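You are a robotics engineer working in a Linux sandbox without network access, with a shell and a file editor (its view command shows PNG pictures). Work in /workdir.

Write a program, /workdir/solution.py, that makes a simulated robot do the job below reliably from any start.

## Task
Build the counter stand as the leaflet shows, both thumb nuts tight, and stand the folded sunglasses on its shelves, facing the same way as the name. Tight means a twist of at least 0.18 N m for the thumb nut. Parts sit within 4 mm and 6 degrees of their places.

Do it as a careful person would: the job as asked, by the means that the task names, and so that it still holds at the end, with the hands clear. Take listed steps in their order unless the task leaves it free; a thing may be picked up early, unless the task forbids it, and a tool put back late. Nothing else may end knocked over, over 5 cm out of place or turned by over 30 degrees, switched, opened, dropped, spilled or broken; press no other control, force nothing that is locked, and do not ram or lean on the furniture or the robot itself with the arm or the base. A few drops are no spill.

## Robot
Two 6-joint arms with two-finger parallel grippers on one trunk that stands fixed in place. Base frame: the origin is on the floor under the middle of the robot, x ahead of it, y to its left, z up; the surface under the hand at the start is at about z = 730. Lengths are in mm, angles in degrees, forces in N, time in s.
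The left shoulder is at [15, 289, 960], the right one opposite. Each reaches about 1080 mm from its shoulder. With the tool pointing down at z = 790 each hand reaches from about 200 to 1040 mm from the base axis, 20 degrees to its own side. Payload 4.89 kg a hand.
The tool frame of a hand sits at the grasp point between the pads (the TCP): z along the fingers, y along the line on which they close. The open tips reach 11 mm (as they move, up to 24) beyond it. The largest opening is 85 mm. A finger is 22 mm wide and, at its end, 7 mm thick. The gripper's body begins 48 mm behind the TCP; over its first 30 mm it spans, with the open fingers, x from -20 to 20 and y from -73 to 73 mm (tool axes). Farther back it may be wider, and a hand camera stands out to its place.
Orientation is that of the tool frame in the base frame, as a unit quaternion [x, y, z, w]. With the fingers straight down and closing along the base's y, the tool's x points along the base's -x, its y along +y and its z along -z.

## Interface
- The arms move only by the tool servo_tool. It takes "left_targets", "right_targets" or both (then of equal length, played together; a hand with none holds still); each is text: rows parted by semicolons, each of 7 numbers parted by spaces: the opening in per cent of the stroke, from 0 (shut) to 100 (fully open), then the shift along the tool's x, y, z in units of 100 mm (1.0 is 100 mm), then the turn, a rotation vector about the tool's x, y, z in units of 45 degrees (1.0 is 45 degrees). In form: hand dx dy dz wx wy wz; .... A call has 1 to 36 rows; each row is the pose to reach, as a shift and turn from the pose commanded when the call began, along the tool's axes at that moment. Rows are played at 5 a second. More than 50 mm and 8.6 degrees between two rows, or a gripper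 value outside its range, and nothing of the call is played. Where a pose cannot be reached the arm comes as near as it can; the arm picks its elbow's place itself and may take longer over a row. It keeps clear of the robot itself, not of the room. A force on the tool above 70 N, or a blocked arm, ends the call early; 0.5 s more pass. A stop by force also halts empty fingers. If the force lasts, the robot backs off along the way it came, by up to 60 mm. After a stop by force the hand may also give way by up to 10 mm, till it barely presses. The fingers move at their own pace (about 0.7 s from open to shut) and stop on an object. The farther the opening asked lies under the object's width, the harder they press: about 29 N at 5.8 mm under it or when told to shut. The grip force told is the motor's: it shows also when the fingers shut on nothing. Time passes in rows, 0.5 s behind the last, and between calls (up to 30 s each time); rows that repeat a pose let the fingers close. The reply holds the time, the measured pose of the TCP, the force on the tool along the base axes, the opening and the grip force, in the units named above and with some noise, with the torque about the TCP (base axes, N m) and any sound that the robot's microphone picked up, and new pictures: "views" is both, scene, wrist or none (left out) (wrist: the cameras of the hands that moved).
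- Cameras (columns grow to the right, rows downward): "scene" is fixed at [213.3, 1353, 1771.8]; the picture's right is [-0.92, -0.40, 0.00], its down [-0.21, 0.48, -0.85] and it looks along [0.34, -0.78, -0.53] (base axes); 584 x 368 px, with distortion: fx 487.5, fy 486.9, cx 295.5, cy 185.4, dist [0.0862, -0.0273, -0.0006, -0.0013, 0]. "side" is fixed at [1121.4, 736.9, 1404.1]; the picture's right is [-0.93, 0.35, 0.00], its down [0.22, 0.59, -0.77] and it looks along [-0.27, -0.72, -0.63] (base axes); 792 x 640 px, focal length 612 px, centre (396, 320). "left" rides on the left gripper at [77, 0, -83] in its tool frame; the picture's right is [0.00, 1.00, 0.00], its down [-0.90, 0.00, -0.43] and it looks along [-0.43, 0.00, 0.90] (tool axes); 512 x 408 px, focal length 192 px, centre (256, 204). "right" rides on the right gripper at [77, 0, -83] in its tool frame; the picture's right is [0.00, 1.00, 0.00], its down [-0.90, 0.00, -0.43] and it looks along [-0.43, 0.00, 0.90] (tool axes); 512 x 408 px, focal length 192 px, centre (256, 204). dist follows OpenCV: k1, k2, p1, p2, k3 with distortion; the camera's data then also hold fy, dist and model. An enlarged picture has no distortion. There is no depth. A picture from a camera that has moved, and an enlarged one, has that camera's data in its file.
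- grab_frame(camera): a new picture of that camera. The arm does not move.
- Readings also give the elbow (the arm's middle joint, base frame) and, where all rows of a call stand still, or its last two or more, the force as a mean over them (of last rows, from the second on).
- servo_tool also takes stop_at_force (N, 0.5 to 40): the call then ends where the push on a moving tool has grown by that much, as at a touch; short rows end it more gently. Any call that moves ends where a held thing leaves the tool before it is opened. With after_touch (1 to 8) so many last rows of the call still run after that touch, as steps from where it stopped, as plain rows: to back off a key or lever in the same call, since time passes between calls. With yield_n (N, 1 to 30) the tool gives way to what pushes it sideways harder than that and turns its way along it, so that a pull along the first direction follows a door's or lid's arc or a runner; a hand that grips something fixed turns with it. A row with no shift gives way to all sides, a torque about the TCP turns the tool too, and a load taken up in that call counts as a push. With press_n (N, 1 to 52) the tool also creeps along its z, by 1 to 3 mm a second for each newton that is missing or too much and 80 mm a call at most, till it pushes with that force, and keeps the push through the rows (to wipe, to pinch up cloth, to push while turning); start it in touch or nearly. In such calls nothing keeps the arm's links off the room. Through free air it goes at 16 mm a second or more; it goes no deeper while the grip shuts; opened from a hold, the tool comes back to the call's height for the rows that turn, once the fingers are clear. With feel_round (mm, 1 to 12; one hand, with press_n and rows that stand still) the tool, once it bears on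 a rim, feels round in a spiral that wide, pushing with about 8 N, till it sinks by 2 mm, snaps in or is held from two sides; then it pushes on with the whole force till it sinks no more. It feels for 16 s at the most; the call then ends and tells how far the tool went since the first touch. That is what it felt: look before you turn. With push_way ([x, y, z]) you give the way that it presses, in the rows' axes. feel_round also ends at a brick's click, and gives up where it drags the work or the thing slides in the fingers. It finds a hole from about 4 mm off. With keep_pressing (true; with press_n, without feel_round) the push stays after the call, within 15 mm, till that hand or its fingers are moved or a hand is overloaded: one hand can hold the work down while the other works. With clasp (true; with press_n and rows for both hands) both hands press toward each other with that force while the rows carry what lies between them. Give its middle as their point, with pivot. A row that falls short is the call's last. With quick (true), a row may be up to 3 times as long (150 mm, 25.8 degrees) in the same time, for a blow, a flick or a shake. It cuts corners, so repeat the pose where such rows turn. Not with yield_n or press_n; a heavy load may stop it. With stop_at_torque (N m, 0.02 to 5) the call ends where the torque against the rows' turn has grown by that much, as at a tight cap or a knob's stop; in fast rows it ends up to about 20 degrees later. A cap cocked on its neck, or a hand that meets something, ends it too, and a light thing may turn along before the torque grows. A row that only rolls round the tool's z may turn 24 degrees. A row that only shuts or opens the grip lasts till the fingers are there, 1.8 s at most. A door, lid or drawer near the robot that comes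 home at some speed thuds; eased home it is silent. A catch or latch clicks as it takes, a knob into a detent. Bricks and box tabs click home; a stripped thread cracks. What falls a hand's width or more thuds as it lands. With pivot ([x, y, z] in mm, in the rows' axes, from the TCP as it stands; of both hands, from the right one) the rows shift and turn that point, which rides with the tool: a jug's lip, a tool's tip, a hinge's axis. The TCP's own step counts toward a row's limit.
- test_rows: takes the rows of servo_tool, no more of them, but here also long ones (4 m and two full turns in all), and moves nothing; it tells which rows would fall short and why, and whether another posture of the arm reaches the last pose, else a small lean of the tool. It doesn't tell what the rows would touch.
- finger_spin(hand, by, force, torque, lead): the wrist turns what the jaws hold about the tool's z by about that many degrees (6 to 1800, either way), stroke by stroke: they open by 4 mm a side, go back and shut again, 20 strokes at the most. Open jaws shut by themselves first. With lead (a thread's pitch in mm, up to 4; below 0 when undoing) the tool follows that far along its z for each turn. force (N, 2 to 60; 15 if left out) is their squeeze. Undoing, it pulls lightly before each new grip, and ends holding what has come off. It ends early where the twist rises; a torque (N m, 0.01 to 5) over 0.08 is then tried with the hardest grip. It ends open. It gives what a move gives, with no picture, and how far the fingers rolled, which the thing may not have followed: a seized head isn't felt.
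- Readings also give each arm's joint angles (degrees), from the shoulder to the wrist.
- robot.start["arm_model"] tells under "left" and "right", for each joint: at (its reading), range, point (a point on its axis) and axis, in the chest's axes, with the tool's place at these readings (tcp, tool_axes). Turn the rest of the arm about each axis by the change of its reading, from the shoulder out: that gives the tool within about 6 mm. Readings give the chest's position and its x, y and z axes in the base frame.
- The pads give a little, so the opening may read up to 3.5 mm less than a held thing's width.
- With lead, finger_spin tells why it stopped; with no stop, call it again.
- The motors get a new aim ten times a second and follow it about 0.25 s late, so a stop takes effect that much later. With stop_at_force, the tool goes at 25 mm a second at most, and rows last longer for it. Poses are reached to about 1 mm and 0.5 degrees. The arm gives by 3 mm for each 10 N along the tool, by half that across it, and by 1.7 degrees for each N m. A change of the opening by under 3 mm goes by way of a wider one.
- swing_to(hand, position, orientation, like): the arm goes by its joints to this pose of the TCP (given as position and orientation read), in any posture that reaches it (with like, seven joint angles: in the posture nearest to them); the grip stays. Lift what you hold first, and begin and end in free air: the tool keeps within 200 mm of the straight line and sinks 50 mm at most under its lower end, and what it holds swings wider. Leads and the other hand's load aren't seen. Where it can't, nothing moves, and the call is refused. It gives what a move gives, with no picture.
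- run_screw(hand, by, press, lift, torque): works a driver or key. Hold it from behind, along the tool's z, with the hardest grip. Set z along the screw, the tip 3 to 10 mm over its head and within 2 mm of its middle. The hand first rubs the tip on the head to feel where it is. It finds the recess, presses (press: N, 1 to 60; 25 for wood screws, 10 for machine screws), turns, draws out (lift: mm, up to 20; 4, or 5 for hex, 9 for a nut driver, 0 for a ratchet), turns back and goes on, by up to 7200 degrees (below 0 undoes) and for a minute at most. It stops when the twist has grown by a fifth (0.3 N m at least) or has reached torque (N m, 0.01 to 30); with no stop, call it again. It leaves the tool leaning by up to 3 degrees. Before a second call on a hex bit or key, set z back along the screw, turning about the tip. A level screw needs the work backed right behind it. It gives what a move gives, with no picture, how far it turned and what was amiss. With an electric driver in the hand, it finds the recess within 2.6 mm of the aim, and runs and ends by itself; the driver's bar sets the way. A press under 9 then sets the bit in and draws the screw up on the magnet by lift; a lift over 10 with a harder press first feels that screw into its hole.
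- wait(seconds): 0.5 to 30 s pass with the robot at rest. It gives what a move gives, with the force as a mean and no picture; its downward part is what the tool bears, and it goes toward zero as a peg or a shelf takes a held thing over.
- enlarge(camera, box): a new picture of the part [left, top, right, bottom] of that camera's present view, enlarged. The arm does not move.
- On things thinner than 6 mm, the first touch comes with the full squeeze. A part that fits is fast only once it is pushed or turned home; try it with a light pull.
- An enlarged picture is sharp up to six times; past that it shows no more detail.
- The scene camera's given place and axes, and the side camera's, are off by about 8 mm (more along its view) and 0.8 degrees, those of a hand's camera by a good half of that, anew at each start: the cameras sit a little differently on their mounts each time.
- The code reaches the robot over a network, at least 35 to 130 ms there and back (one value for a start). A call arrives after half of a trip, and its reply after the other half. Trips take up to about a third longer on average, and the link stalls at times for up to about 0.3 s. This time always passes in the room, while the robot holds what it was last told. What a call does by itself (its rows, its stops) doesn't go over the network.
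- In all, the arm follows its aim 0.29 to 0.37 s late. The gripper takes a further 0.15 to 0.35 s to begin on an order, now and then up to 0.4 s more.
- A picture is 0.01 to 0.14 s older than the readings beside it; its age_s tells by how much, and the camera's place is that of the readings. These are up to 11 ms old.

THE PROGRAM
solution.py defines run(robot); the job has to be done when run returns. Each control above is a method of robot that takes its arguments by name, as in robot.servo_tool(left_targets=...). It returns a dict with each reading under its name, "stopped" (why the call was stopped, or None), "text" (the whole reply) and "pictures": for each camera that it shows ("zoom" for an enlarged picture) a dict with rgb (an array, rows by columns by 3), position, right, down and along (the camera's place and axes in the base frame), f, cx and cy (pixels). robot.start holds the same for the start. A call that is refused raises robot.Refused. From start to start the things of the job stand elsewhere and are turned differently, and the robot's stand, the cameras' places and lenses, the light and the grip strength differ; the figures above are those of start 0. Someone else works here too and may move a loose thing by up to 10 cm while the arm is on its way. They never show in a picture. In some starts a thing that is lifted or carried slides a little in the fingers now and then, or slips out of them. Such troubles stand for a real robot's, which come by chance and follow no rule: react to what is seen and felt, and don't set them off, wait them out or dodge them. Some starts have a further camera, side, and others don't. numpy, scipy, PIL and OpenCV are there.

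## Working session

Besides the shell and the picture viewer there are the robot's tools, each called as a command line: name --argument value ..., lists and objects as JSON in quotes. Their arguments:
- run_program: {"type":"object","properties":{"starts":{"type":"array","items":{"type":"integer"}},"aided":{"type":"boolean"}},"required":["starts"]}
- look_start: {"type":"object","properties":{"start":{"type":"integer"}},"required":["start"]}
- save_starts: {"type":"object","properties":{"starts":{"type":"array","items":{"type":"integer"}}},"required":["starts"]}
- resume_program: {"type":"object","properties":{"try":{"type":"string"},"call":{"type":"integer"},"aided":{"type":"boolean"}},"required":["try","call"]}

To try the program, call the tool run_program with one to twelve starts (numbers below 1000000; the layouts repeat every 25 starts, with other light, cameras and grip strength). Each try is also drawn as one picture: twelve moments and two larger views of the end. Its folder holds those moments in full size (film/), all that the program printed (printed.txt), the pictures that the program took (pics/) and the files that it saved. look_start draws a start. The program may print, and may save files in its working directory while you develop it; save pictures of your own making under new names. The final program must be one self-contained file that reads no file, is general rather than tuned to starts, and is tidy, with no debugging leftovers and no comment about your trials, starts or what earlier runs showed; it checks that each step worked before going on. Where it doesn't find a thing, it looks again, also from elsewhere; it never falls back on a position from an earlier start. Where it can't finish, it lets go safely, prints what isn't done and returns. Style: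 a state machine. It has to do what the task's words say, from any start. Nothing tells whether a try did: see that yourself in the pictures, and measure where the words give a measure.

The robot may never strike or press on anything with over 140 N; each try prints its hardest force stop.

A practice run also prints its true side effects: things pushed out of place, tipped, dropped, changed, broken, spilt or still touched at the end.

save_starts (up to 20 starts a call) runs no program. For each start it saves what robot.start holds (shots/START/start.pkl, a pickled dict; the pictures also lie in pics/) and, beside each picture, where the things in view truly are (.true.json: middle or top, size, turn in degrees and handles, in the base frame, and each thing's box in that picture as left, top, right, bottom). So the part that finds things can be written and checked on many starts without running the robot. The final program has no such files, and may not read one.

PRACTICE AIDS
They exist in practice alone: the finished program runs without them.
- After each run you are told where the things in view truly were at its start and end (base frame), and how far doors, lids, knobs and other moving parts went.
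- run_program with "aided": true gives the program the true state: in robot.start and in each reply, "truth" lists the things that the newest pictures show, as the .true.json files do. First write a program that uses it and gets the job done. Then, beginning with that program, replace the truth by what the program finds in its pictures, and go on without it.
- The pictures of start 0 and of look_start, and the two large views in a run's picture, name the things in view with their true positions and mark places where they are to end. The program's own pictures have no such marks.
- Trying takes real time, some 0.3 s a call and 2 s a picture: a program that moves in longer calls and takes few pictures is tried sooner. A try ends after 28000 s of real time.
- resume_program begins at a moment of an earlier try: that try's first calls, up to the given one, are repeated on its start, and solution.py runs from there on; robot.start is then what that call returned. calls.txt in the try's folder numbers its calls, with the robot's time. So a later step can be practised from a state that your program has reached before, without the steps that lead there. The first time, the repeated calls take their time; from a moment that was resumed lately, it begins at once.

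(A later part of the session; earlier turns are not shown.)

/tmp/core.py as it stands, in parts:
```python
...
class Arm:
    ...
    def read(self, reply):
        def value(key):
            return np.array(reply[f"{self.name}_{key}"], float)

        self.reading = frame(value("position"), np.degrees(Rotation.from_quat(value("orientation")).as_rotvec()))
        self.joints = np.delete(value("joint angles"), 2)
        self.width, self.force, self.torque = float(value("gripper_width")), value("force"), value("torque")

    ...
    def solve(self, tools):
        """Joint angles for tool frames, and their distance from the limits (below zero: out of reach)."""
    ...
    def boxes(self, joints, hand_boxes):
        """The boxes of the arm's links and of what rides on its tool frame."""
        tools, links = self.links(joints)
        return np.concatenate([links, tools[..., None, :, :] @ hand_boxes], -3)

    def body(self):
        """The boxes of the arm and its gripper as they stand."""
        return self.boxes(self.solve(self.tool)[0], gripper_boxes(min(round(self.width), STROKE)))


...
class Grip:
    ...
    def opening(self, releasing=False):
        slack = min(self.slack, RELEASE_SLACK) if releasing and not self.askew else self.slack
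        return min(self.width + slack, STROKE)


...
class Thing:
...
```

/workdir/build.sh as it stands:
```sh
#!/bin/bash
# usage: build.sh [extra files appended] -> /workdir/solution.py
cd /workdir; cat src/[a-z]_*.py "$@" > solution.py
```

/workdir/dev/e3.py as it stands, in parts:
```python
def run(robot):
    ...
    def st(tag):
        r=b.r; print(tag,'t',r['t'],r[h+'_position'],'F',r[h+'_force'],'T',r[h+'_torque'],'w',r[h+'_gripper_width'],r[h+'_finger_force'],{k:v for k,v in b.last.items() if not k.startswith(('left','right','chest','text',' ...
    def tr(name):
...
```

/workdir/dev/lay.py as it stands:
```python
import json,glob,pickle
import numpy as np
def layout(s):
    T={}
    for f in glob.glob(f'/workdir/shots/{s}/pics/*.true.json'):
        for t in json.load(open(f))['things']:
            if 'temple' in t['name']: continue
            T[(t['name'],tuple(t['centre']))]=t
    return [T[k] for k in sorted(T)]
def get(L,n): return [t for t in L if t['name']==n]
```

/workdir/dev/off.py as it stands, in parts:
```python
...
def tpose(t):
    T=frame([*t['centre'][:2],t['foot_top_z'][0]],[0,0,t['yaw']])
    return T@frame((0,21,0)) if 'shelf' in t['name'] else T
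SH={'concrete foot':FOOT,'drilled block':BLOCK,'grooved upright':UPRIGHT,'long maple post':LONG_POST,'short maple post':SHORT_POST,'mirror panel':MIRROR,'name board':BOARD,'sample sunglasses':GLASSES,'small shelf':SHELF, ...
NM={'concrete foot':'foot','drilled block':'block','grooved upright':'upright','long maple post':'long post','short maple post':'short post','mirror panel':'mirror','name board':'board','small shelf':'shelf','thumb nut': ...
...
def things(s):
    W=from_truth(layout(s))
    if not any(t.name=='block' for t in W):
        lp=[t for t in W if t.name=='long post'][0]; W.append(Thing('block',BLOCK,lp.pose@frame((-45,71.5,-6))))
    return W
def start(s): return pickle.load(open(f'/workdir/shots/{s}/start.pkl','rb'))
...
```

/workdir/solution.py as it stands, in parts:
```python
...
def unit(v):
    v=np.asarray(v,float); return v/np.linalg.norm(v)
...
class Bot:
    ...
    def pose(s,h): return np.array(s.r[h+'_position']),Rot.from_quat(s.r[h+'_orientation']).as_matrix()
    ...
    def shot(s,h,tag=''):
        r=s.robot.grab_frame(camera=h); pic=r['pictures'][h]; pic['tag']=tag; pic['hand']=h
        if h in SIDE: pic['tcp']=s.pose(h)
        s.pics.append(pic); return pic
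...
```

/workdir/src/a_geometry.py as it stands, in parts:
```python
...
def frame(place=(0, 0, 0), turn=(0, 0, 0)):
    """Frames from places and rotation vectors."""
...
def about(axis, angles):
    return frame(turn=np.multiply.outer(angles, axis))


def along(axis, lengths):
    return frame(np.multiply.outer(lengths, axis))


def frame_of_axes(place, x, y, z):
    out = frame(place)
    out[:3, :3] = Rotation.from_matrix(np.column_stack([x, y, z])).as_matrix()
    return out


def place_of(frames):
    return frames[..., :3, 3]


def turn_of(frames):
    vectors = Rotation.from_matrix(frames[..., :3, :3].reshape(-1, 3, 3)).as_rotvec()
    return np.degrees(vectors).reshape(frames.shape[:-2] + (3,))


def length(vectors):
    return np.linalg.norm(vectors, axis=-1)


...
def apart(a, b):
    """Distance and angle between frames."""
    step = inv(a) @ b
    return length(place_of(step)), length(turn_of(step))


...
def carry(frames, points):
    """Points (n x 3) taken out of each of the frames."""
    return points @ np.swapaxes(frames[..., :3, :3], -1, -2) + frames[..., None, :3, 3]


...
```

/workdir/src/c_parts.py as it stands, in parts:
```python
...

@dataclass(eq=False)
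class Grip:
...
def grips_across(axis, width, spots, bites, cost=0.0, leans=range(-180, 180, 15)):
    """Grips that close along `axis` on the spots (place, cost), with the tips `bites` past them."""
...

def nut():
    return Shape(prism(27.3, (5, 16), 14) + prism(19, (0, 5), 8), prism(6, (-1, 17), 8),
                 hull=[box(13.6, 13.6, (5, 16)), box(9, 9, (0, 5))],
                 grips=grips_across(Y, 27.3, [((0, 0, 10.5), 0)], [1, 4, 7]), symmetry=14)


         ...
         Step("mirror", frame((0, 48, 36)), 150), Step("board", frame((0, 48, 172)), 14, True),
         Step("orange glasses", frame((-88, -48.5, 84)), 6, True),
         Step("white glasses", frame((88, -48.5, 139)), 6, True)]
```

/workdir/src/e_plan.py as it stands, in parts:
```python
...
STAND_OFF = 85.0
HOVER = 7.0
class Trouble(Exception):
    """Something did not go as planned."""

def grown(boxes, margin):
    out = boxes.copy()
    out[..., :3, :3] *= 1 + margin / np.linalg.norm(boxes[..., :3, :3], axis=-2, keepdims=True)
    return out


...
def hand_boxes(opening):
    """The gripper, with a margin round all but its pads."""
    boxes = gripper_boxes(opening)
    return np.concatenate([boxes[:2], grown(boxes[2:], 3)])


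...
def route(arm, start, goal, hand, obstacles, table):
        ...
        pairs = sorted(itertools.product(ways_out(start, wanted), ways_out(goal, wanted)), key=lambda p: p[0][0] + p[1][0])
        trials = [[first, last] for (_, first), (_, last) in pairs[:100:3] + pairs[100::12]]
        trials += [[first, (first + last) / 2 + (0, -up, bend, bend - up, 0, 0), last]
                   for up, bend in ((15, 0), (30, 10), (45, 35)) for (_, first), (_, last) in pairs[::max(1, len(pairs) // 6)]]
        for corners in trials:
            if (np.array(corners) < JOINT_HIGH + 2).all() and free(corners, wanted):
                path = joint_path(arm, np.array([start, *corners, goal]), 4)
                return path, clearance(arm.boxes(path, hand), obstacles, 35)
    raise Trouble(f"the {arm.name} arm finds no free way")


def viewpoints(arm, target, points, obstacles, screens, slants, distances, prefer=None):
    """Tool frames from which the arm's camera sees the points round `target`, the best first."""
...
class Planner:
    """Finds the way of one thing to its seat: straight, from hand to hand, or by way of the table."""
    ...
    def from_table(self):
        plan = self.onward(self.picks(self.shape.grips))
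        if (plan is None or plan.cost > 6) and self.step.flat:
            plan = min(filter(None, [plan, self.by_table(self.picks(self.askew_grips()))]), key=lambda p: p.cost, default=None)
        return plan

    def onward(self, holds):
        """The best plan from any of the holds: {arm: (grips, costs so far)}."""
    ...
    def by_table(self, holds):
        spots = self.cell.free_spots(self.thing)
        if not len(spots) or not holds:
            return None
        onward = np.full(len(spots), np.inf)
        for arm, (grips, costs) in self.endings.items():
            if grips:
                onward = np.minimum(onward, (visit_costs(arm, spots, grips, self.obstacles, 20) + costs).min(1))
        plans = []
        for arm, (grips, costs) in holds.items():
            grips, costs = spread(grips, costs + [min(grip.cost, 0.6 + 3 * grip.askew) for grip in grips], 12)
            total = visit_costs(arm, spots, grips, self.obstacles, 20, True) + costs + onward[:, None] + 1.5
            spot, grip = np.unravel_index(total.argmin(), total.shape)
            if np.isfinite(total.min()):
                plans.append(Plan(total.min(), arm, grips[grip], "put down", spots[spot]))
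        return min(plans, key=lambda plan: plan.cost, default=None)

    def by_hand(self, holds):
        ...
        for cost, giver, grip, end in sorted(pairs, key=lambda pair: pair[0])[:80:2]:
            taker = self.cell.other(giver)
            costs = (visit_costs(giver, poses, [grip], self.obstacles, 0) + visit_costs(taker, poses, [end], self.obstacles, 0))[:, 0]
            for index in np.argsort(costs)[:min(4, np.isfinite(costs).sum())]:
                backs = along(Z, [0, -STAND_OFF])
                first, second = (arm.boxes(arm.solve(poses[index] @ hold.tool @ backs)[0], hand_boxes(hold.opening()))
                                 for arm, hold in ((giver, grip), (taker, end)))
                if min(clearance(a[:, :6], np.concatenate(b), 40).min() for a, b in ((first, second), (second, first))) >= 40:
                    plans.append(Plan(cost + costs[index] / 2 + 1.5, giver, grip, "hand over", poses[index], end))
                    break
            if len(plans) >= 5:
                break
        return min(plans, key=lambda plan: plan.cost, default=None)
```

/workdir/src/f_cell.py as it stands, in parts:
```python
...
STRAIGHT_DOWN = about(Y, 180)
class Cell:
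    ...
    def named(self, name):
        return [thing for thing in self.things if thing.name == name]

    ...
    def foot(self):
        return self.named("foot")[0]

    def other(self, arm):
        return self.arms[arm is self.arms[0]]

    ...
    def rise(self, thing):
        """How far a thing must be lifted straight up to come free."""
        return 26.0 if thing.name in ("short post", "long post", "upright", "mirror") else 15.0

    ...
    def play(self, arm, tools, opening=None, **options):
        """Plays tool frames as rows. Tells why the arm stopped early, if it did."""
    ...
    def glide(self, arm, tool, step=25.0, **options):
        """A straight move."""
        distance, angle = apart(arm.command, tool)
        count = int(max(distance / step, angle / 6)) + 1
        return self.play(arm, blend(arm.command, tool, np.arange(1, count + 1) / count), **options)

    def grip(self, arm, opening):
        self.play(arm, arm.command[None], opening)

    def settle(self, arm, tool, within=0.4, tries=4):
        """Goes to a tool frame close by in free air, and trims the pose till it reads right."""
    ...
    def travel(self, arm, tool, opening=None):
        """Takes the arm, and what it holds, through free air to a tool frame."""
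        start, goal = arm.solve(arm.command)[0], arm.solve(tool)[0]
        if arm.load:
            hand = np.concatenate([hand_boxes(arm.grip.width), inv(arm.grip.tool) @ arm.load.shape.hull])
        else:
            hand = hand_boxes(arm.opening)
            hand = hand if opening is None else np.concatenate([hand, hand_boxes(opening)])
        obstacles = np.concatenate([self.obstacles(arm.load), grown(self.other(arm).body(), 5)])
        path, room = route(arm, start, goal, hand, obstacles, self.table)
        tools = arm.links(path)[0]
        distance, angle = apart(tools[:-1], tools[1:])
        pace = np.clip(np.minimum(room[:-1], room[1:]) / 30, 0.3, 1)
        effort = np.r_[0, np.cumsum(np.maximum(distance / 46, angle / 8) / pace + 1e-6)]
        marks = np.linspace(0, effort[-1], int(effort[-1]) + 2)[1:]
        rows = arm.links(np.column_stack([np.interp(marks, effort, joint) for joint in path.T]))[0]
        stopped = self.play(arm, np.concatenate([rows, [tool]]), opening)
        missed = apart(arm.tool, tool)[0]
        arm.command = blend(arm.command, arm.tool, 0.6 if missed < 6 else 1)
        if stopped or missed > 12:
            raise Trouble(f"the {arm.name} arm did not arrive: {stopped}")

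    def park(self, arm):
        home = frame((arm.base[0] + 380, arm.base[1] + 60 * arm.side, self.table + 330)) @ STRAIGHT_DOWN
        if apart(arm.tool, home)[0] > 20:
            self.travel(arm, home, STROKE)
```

```bash
cd /workdir && df -h /workdir | tail -1; cat > src/d_vision.py <<'E'
# ---------------------------------------------------------------------------- vision

FRAME_SIZE = np.array([512, 408])
FOCAL = 191.8


class Picture:
    """A picture from a hand camera, with the boxes of the robot that may hide things in it."""

    def __init__(self, data, arm, screens):
        self.rgb, self.arm, self.screens = data["rgb"], arm, screens
        self.mount = frame_of_axes(data["position"], data["right"], data["down"], data["along"])
        self.focal, self.centre = data["f"], np.array([data["cx"], data["cy"]]) - 0.5
        self.tool = self.mount @ inv(CAMERA_MOUNT)


E
python3 - <<'E'
s=open('/workdir/src/f_cell.py').read()
s=s.rstrip('\n')+'''

    def look(self, arm, points, margin=0.12):
        """A picture of the arm's camera, enlarged to what it takes to show the points."""
        local = carry(inv(arm.tool @ CAMERA_MOUNT), points)
        pixels = np.clip(FOCAL * local[:, :2] / np.maximum(local[:, 2:], 1) + FRAME_SIZE / 2, 0, FRAME_SIZE)
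        share = np.clip((np.ptp(pixels, axis=0) / FRAME_SIZE).max() * (1 + 2 * margin), 1 / 6, 1)
        half = FRAME_SIZE * share / 2
        middle = np.clip((pixels.min(0) + pixels.max(0)) / 2, half, FRAME_SIZE - half)
        reply = self.call("enlarge", camera=arm.name, box=[round(v) for v in (*(middle - half), *(middle + half))])
        screens = np.concatenate([arm.body()[6:-3], self.other(arm).body()])
        picture = Picture(reply["pictures"]["zoom"], arm, screens)
        arm.offsets.append(place_of(picture.tool) - place_of(arm.reading))
        return picture

    def observe(self, arm, points, slants=(15, 0, 30, 45), distances=(280, 350, 450), prefer=None, avoid=()):
        """Takes the arm's empty hand to where its camera sees the points."""
        obstacles = np.concatenate([self.obstacles(), self.other(arm).body(), *avoid])
        screens = np.concatenate([self.other(arm).body()] + [t.pose @ t.shape.solids for t in self.things])
        for tool in viewpoints(arm, points.mean(0), points, obstacles, screens, slants, distances, prefer)[:40:8]:
            try:
                self.travel(arm, tool, STROKE)
                return True
            except NoWay:
                continue
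        return False


'''
open('/workdir/src/f_cell.py','w').write(s)
s=open('/workdir/src/e_plan.py').read()
s=s.replace('''def grown(''','''class NoWay(Trouble):
    """The arm can't get there."""


def grown(''').replace('raise Trouble(f"the {arm.name} arm finds no free way")','raise NoWay(f"the {arm.name} arm finds no free way")')
open('/workdir/src/e_plan.py','w').write(s)
E
cat > dev/aid1.py <<'E'
import pickle,time,traceback
np.set_printoptions(precision=1,suppress=True,linewidth=170)
SH={'concrete foot':FOOT,'drilled block':BLOCK,'grooved upright':UPRIGHT,'long maple post':LONG_POST,'short maple post':SHORT_POST,'mirror panel':MIRROR,'name board':BOARD,'sample sunglasses':GLASSES,'small shelf':SHELF,'thumb nut':NUT}
NM={'concrete foot':'foot','drilled block':'block','grooved upright':'upright','long maple post':'long post','short maple post':'short post','mirror panel':'mirror','name board':'board','small shelf':'shelf','thumb nut':'nut'}
def tname(t): return NM.get(t['name']) or ('orange glasses' if t['size'][2]==44 else 'white glasses')
def tpose(t):
    T=frame(np.array(t['centre'])-Z*t['size'][2]/2,[0,0,t['yaw']])
    if t['tilt']<1: T[2,3]=t['foot_top_z'][0]
    return T@frame((0,21,0)) if 'shelf' in t['name'] else T
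class Dev(Cell):
    truth=[]; cases=[]; t=0
    def call(self,control,**a):
        r=super().call(control,**a); self.last=r; self.t=r.get('t',self.t)
        if r.get('pictures') and r.get('truth') is not None: self.truth=[t for t in r['truth'] if t['name'] in SH]
        if r.get('stopped'): print('      stop:',r['stopped'][:150])
        if 'sound' in r['text'] or 'heard' in r['text']: print('      SOUND',[l for l in r['text'].split('\n') if 'sound' in l or 'heard' in l])
        return r
    def case(self,kind,pics,thing=None,**kw):
        self.cases.append(dict(kind=kind,thing=self.things.index(thing) if thing else None,things=[(t.name,t.pose.copy()) for t in self.things],truth=self.truth,
            pics=[dict(png=cv2.imencode('.png',p.rgb)[1],arm=p.arm.name,screens=p.screens,mount=p.mount,focal=p.focal,centre=p.centre) for p in pics],**kw))
    def true_of(self,thing):
        c=[t for t in self.truth if tname(t)==thing.name]
        return min(c,key=lambda t:length(place_of(tpose(t))-place_of(thing.pose))) if c else None
    def report(self,thing,tag,ref=None):
        t=self.true_of(thing); ref=thing.pose if ref is None else ref
        if t is None: print('   ',tag,'not in truth'); return
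        d=inv(ref)@tpose(t); print('   ',tag,'truth-belief',place_of(d),'yaw %.0f tilt %d'%(turn_of(d)[2],t['tilt']))
def cube(p,r): return p+np.array(list(itertools.product((-r,r),repeat=3)))
def run(robot):
    c=Dev(robot)
    try: job(c)
    except Exception: print(traceback.format_exc()[-900:])
    pickle.dump(c.cases,open('cases.pkl','wb'))
def job(c):
    L,R=c.arms; pics=[]; seen={}
    for arm,ys in ((R,(-480,-200)),(L,(330,60))):
        for y in ys:
            for x,pitch in ((720,22),(850,42)):
                cam=frame((x,y,1220))@about(Y,180-pitch)@about(Z,90)
                c.travel(arm,cam@inv(CAMERA_MOUNT),STROKE)
                pics.append(c.look(arm,carry(cam,np.array([[-.72,-.97,1],[.72,.17,1]])*100),0))
                for t in c.truth: seen[t['name'],tuple(t['centre'])]=t
        c.park(arm)
    c.truth=list(seen.values()); c.things=[Thing(tname(t),SH[t['name']],tpose(t)) for t in c.truth]
    c.table_outline=cv2.convexHull(np.concatenate([carry(t.pose,t.shape.corners) for t in c.things])[:,:2].astype(np.float32))
    c.things.append(Thing('easel',EASEL,frame((1020,265,730),(0,0,-92))))
    c.case('survey',pics)
    holes=carry(c.foot.pose,np.c_[FOOT_HOLES,[36]*4]); pics=[]
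    for arm in c.arms:
        for k,(sl,d) in enumerate((((10,0,20),(220,280)),((40,30),(260,330)),((40,30),(260,330)))):
            ob=np.concatenate([c.obstacles(),c.other(arm).body()]); sc=np.concatenate([t.pose@t.shape.solids for t in c.things])
            T=viewpoints(arm,holes.mean(0),holes,ob,sc,sl,d); T=T[:len(T)//3]
            prev=np.array([p.tool for p in pics if p.arm is arm]+[STRAIGHT_DOWN])
            T=T[np.argmax(np.minimum(apart(T[:,None],prev)[1].min(1),100)-np.arange(len(T))/len(T)*40)]
            c.travel(arm,T,STROKE); pics.append(c.look(arm,carry(c.foot.pose,FOOT.corners*(.8,1,1))))
        c.park(arm)
    c.case('calibrate',pics,c.foot)
    done=[]
    for st in STEPS:
        for leg in range(4):
            ps=[(Planner(c,th,st).from_table(),th) for th in c.named(st.name) if th not in done]
            p,th=min(ps,key=lambda x:x[0].cost if x[0] else 999); arm=p.arm
            print('t=%.0f'%c.t,st.name,arm.name,p.action,'cost %.1f'%p.cost,'askew'*p.grip.askew,'spot',p.grip.spot,'w',p.grip.width,'lean %.0f'%np.degrees(np.arccos(-(th.pose@p.grip.tool)[2,2])))
            c.park(c.other(arm))
            c.travel(arm,th.pose@p.grip.tool@along(Z,-STAND_OFF),p.grip.opening())
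            pic=c.look(arm,carry(th.pose,th.shape.corners),.25); c.case('pick',[pic],th)
            t=c.true_of(th); moved=length(place_of(tpose(t))-place_of(th.pose)) if t else 0
            if t: th.pose=tpose(t)
            if moved>6: print('    MOVED',moved,t); continue
            tool=th.pose@p.grip.tool
            c.settle(arm,tool@along(Z,-STAND_OFF),1.5,1)
            if c.glide(arm,tool@along(Z,-22),stop_at_force=8): raise Trouble('approach')
            c.settle(arm,tool@along(Z,-20),.7,2)
            if c.glide(arm,tool,stop_at_force=8): raise Trouble('approach')
            c.grip(arm,p.grip.width-3 if 'glasses' in st.name else 0)
            print('    shut: w',arm.width,'F',arm.force,'grip',c.last[arm.name+'_finger_force'],'off',place_of(inv(tool)@arm.tool))
            g=replace(p.grip,tool=p.grip.tool.copy()); g.tool[:3,3]+=g.tool[:3,:3]@(place_of(inv(tool)@arm.tool)*(1,0,1))
            arm.load,arm.grip=th,g
            c.glide(arm,along(Z,c.rise(th))@arm.command,10); print('    lifted: w',arm.width,'F',arm.force)
            p=Planner(c,th,st).onward({arm:([g],np.zeros(1))})
            if p.action=='put down':
                tool=p.pose@g.tool; c.travel(arm,along(Z,20)@tool)
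                pic=c.look(arm,carry(th.pose,th.shape.corners),.2); c.case('held',[pic],th,grip=g.tool); c.report(th,'over table')
                c.glide(arm,along(Z,-6)@tool,stop_at_force=3); print('    down at',(arm.tool-tool)[2,3])
                release(c,arm); continue
            if p.action=='hand over':
                tk=c.other(arm); c.travel(arm,p.pose@g.tool); tool=th.pose@p.next_grip.tool
                c.travel(tk,tool@along(Z,-STAND_OFF),p.next_grip.opening())
                pics=[c.look(a,carry(th.pose,th.shape.corners),.15) for a in(arm,tk)]; c.case('hand',pics,th,grip=g.tool); c.report(th,'hand over')
                c.settle(tk,tool@along(Z,-STAND_OFF),1.5,1); c.glide(tk,tool@along(Z,-26),stop_at_force=6); c.settle(tk,tool@along(Z,-24)); c.glide(tk,tool,stop_at_force=5)
                c.grip(tk,0); print('    both hold',arm.force,tk.force,tk.width)
                g=replace(p.next_grip,tool=p.next_grip.tool.copy()); g.tool[:3,3]+=g.tool[:3,:3]@(place_of(inv(tool)@tk.tool)*(1,0,1))
                tk.load,tk.grip=th,g; release(c,arm); c.park(arm); arm=tk
                p=Planner(c,th,st).onward({arm:([g],np.zeros(1))}); assert p.action=='seat'
            seat=c.foot.pose@st.seat; tool=p.pose@g.tool; drop=(p.pose-seat)[2,3]; hover=along(Z,st.entry+HOVER-drop)@tool
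            c.travel(arm,hover); print('    hover: w',arm.width)
            ob=c.other(arm); mate=place_of(seat)+Z*st.entry
            pts=np.concatenate([carry(th.pose,th.shape.corners),cube(mate,25)])
            key=np.concatenate([carry(th.pose,th.shape.corners),carry(seat,cube(Z*st.entry,12))]); own=unit(mate-place_of(arm.tool@CAMERA_MOUNT))
            sweep=[arm.boxes(arm.solve(T)[0],hand_boxes(g.opening())) for T in(tool,tool@along(Z,-STAND_OFF))]
            front=c.foot.pose[:3,1]
            ok=c.observe(ob,key,(62,50,75),(330,420,520),lambda w:np.abs(w@own)+(1.5*(1-np.abs(w@front)) if st.name in('mirror','board') or 'glasses' in st.name else 0),sweep)
            c.settle(arm,hover)
            pics=[c.look(arm,pts,.1)]+([c.look(ob,pts,.1)] if ok else []); c.case('hover',pics,th,grip=g.tool,step=STEPS.index(st)); c.report(th,'hover')
            for a in range(3):
                c.glide(arm,along(Z,-3)@tool,stop_at_force=3 if 'glasses' in st.name else 6); h=(arm.tool-tool)[2,3]
                print('    lowered to %.1f'%h,'F',arm.force,'lat',place_of(arm.tool-tool)[:2])
                if h<1.5 or 'glasses' in st.name: break
                c.play(arm,np.array([arm.command]*2),press_n=8,feel_round=3,push_way=list(arm.command[:3,:3].T@-Z)); h=(arm.tool-tool)[2,3]
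                print('    felt to %.1f'%h,'lat',place_of(arm.tool-tool)[:2],c.last.get(arm.name+'_mean force'))
                if h<1.5 or st.name=='nut': break
            if st.name=='nut':
                for k in range(6):
                    t0=c.t; r=c.call('finger_spin',hand=arm.name,by=1800,force=15,torque=.25,lead=1.0)
                    print('    spin %.0fs'%(c.t-t0),'h %.1f'%(arm.tool-tool)[2,3],'w',arm.width,[l for l in r['text'].split('\n') if not l.startswith(('left_','right_','chest','t:'))])
                    arm.command=arm.tool; arm.opening=arm.width
                    if 'tight' in r['text'] or 'twist' in r['text'] or r['stopped']: break
            release(c,arm)
            pics=[c.look(arm,pts-Z*st.entry,.1)]+([c.look(ob,pts-Z*st.entry,.1)] if ok else []); c.case('seated',pics,th,step=STEPS.index(st)); c.report(th,'SEATED',seat)
            th.pose=p.pose@along(Z,-drop); done.append(th); break
    for a in c.arms: c.park(a)
    print('END t',c.t)
def release(c,arm):
    g=arm.grip; arm.load=None; c.grip(arm,g.opening(True)); arm.grip=None
    c.glide(arm,arm.command@along(Z,-STAND_OFF),20)
E
./build.sh dev/aid1.py; cat > dev/fake.py <<'E'
"""kinematic stand-in robot, to catch errors before a real run"""
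import sys; sys.path[:0]=['/workdir','/workdir/dev']
import os,pickle,numpy as np,importlib
from lay import layout
import solution as S
class Fake:
    class Refused(Exception): pass
    def __init__(s,n):
        s.start=pickle.load(open(f'/workdir/shots/{n}/start.pkl','rb')); s.r={k:v for k,v in s.start.items() if k not in('pictures','arm_model')}; s.L=layout(n); s.n=0
        s.T={h:S.Arm(h,s.start).tool for h in('left','right')}
    def servo_tool(s,left_targets=None,right_targets=None,**k):
        h='left' if left_targets else 'right'; R=np.array([[float(x) for x in r.split()] for r in (left_targets or right_targets).split(';')]); assert len(R)<=36
        F=np.concatenate([[np.eye(4)],S.frame(R[:,1:4]*100,R[:,4:]*45)]); d,a=S.apart(F[:-1],F[1:]); assert d.max()<=50 and a.max()<=8.6,(d.max(),a.max())
        s.T[h]=s.T[h]@F[-1]; s.r['t']+=.2*len(R)+.7; s.n+=1
        s.r[h+'_position']=s.T[h][:3,3]; s.r[h+'_orientation']=S.Rotation.from_matrix(s.T[h][:3,:3]).as_quat(); s.r[h+'_gripper_width']=R[-1,0]*.85
        s.r[h+'_joint angles']=np.insert(S.Arm(h,s.start).solve(s.T[h])[0],2,0)
        return dict(s.r)
    def finger_spin(s,**k): return dict(s.r,text='tight')
    def enlarge(s,camera,box):
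        C=s.T[camera]@S.CAMERA_MOUNT
        return dict(text='',stopped=None,truth=s.L,pictures={'zoom':dict(rgb=np.zeros((408,512,3),np.uint8),position=C[:3,3],right=C[:3,0],down=C[:3,1],along=C[:3,2],f=300,cx=256,cy=204)})
os.chdir('/tmp'); f=Fake(int(sys.argv[1])); S.run(f); print('calls',f.n)
E
time python3 dev/fake.py 2 | grep -v "^   "
```

```text
/dev/vda        252G  1.7G   80G   2% /
atenate([rows, [tool]]), opening)
  File "/workdir/solution.py", line 759, in play
  File "/workdir/solution.py", line 850, in call
  File "/workdir/solution.py", line 740, in call
  File "/workdir/dev/fake.py", line 13, in servo_tool
AssertionError: (np.float64(63.095097879629286), np.float64(1.4277943675443543))

calls 4
real	0m1.788s
user	0m1.781s
sys	0m0.104s
```

```bash
cd /workdir && python3 - <<'E'
s=open('/workdir/src/f_cell.py').read()
s=s.replace("""        start, goal = arm.solve(arm.command)[0], arm.solve(tool)[0]
""","""        (start, goal), (_, margin) = arm.solve(np.array([arm.command, tool]))
        if margin < -3:
            raise NoWay(f"the {arm.name} arm can't reach the pose")
""")
open('/workdir/src/f_cell.py','w').write(s)
s=open('/workdir/dev/aid1.py').read()
s=s.replace("((720,22),(850,42))","((700,26),(760,53))").replace("frame((x,y,1220))","frame((x,y,1200))")
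open('/workdir/dev/aid1.py','w').write(s)
E
./build.sh dev/aid1.py; for s in 2 3; do (time python3 dev/fake.py $s) 2>&1 | grep -v "^   " | tail -22 ; done
```

```text
t=50 short post right seat cost 0.1  spot (0, 0, 56) w 18 lean 15
t=76 long post left seat cost 0.0  spot (0, 0, 111) w 18 lean 0
t=110 shelf right seat cost 0.1  spot (0, 0, 14) w 24 lean 0
t=141 shelf right seat cost 1.0  spot (0, -21, 8) w 66 lean 15
Traceback (most recent call last):
  File "/workdir/solution.py", line 870, in run
  File "/workdir/solution.py", line 943, in job
  File "<string>", line 14, in __eq__
ValueError: The truth value of an array with more than one element is ambiguous. Use a.any() or a.all()

calls 74

real	0m12.517s
user	0m12.554s
sys	0m0.140s
t=51 short post left seat cost 0.1  spot (0, 0, 56) w 18 lean 15
t=72 long post right seat cost 0.3  spot (0, 0, 111) w 18 lean 30
t=104 shelf right seat cost 0.3  spot (0, 0, 14) w 24 lean 15
t=128 shelf right put down cost 2.4  spot (-60, -36, 8) w 36 lean 15
t=154 shelf right seat cost 0.3  spot (0, 0, 14) w 24 lean 0
t=158 shelf right seat cost 0.1  spot (0, 0, 14) w 24 lean 0
Traceback (most recent call last):
  File "/workdir/solution.py", line 870, in run
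  File "/workdir/solution.py", line 943, in job
  File "<string>", line 14, in __eq__
ValueError: The truth value of an array with more than one element is ambiguous. Use a.any() or a.all()

calls 84

real	0m13.192s
user	0m13.275s
sys	0m0.120s
```

```bash
cd /workdir && sed -i 's/^@dataclass$/@dataclass(eq=False)/' src/*.py && python3 - <<'E'
s=open('/workdir/dev/fake.py').read()
s=s.replace("truth=s.L,","truth=s.L if s.n<30 else [],")
open('/workdir/dev/fake.py','w').write(s)
E
./build.sh dev/aid1.py; for s in 2 3; do (time python3 dev/fake.py $s) 2>&1 | grep -v "^   " | tail -22 ; done
```

```text
t=50 short post right seat cost 0.1  spot (0, 0, 56) w 18 lean 15
t=76 long post left seat cost 0.0  spot (0, 0, 111) w 18 lean 0
t=110 shelf right seat cost 0.1  spot (0, 0, 14) w 24 lean 0
t=141 shelf right seat cost 1.0  spot (0, -21, 8) w 66 lean 15
t=171 nut right seat cost 0.2  spot (0, 0, 10.5) w 27.3 lean 0
t=197 nut right seat cost 0.4  spot (0, 0, 10.5) w 27.3 lean 15
t=224 upright left seat cost 0.3  spot (0, 0, 162) w 18 lean 30
t=256 upright left seat cost 0.0  spot (0, 0, 162) w 18 lean 0
t=282 mirror left seat cost 0.1  spot (0, 0, 116) w 4 lean 15
t=309 board right seat cost 0.5  spot (0, 0, 19) w 28 lean 30
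t=336 orange glasses right seat cost 0.7  spot (-36, 6.5, 32) w 19 lean 0
t=365 white glasses right seat cost 1.3  spot (54, 6.5, 32) w 19 lean 45
END t 402.1999999999997
calls 198

real	0m28.388s
user	0m28.404s
sys	0m0.184s
t=51 short post left seat cost 0.1  spot (0, 0, 56) w 18 lean 15
t=72 long post right seat cost 0.3  spot (0, 0, 111) w 18 lean 30
t=104 shelf right seat cost 0.3  spot (0, 0, 14) w 24 lean 15
t=128 shelf right put down cost 2.4  spot (-60, -36, 8) w 36 lean 15
t=154 shelf right seat cost 0.3  spot (0, 0, 14) w 24 lean 0
t=177 nut right seat cost 0.4  spot (0, 0, 10.5) w 27.3 lean 15
t=201 nut right seat cost 0.3  spot (0, 0, 10.5) w 27.3 lean 0
t=225 upright left seat cost 0.4  spot (0, 0, 162) w 18 lean 30
t=249 upright right seat cost 0.8  spot (0, 0, 162) w 18 lean 45
t=278 mirror left hand over cost 3.2  spot (-44, 0, 70) w 4 lean 30
t=324 board right put down cost 2.6  spot (-62, 0, 19) w 28 lean 15
t=345 board right seat cost 0.7  spot (0, 0, 19) w 28 lean 30
t=376 orange glasses left seat cost 0.4  spot (-36, 6.5, 32) w 19 lean 0
t=400 white glasses right seat cost 0.4  spot (36, 6.5, 32) w 19 lean 0
END t 432.4999999999992
calls 225

real	0m33.515s
user	0m33.517s
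sys	0m0.192s
```

```bash
cd /workdir && python3 - <<'E'
s=open('/workdir/src/c_parts.py').read()
s=s.replace('''def nut():
''','''def nut():
    spot = [((0, 0, 10.5), 0)]
    grips = (grips_across(Y, 27.3, spot, [6.5], leans=[0])
             + grips_across(Y, 27.3, spot, [0, 2, 5], 2.0, [lean for lean in range(-180, 181, 10) if lean]))
''').replace('''                 grips=grips_across(Y, 27.3, [((0, 0, 10.5), 0)], [1, 4, 7]), symmetry=14)''','''                 grips=grips, symmetry=14)''')
open('/workdir/src/c_parts.py','w').write(s)
E
./build.sh dev/aid1.py; for s in 0 6; do (python3 dev/fake.py $s) 2>&1 | grep -v "^   " | tail -22 | cut -c1-100 | grep -E "nut|END|rror|board" & done; wait
```

```text
t=153 nut right seat cost 0.4  spot (0, 0, 10.5) w 27.3 lean 0
t=186 nut right seat cost 2.2  spot (0, 0, 10.5) w 27.3 lean 10
t=256 mirror left seat cost 1.3  spot (0, 0, 116) w 4 lean 30
t=284 board right put down cost 4.7 askew spot (62, 0, 19) w 28 lean 45
t=306 board right seat cost 0.2  spot (0, 0, 19) w 28 lean 0
END t 403.8999999999998
t=157 nut right seat cost 2.2  spot (0, 0, 10.5) w 27.3 lean 10
t=186 nut right seat cost 0.4  spot (0, 0, 10.5) w 27.3 lean nan
t=269 mirror right seat cost 2.1  spot (-32, 0, 124) w 4 lean 45
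t=296 board right put down cost 2.5  spot (0, 0, 19) w 28 lean 30
t=316 board right seat cost 0.7  spot (0, 0, 19) w 28 lean 30
END t 401.1999999999994
```

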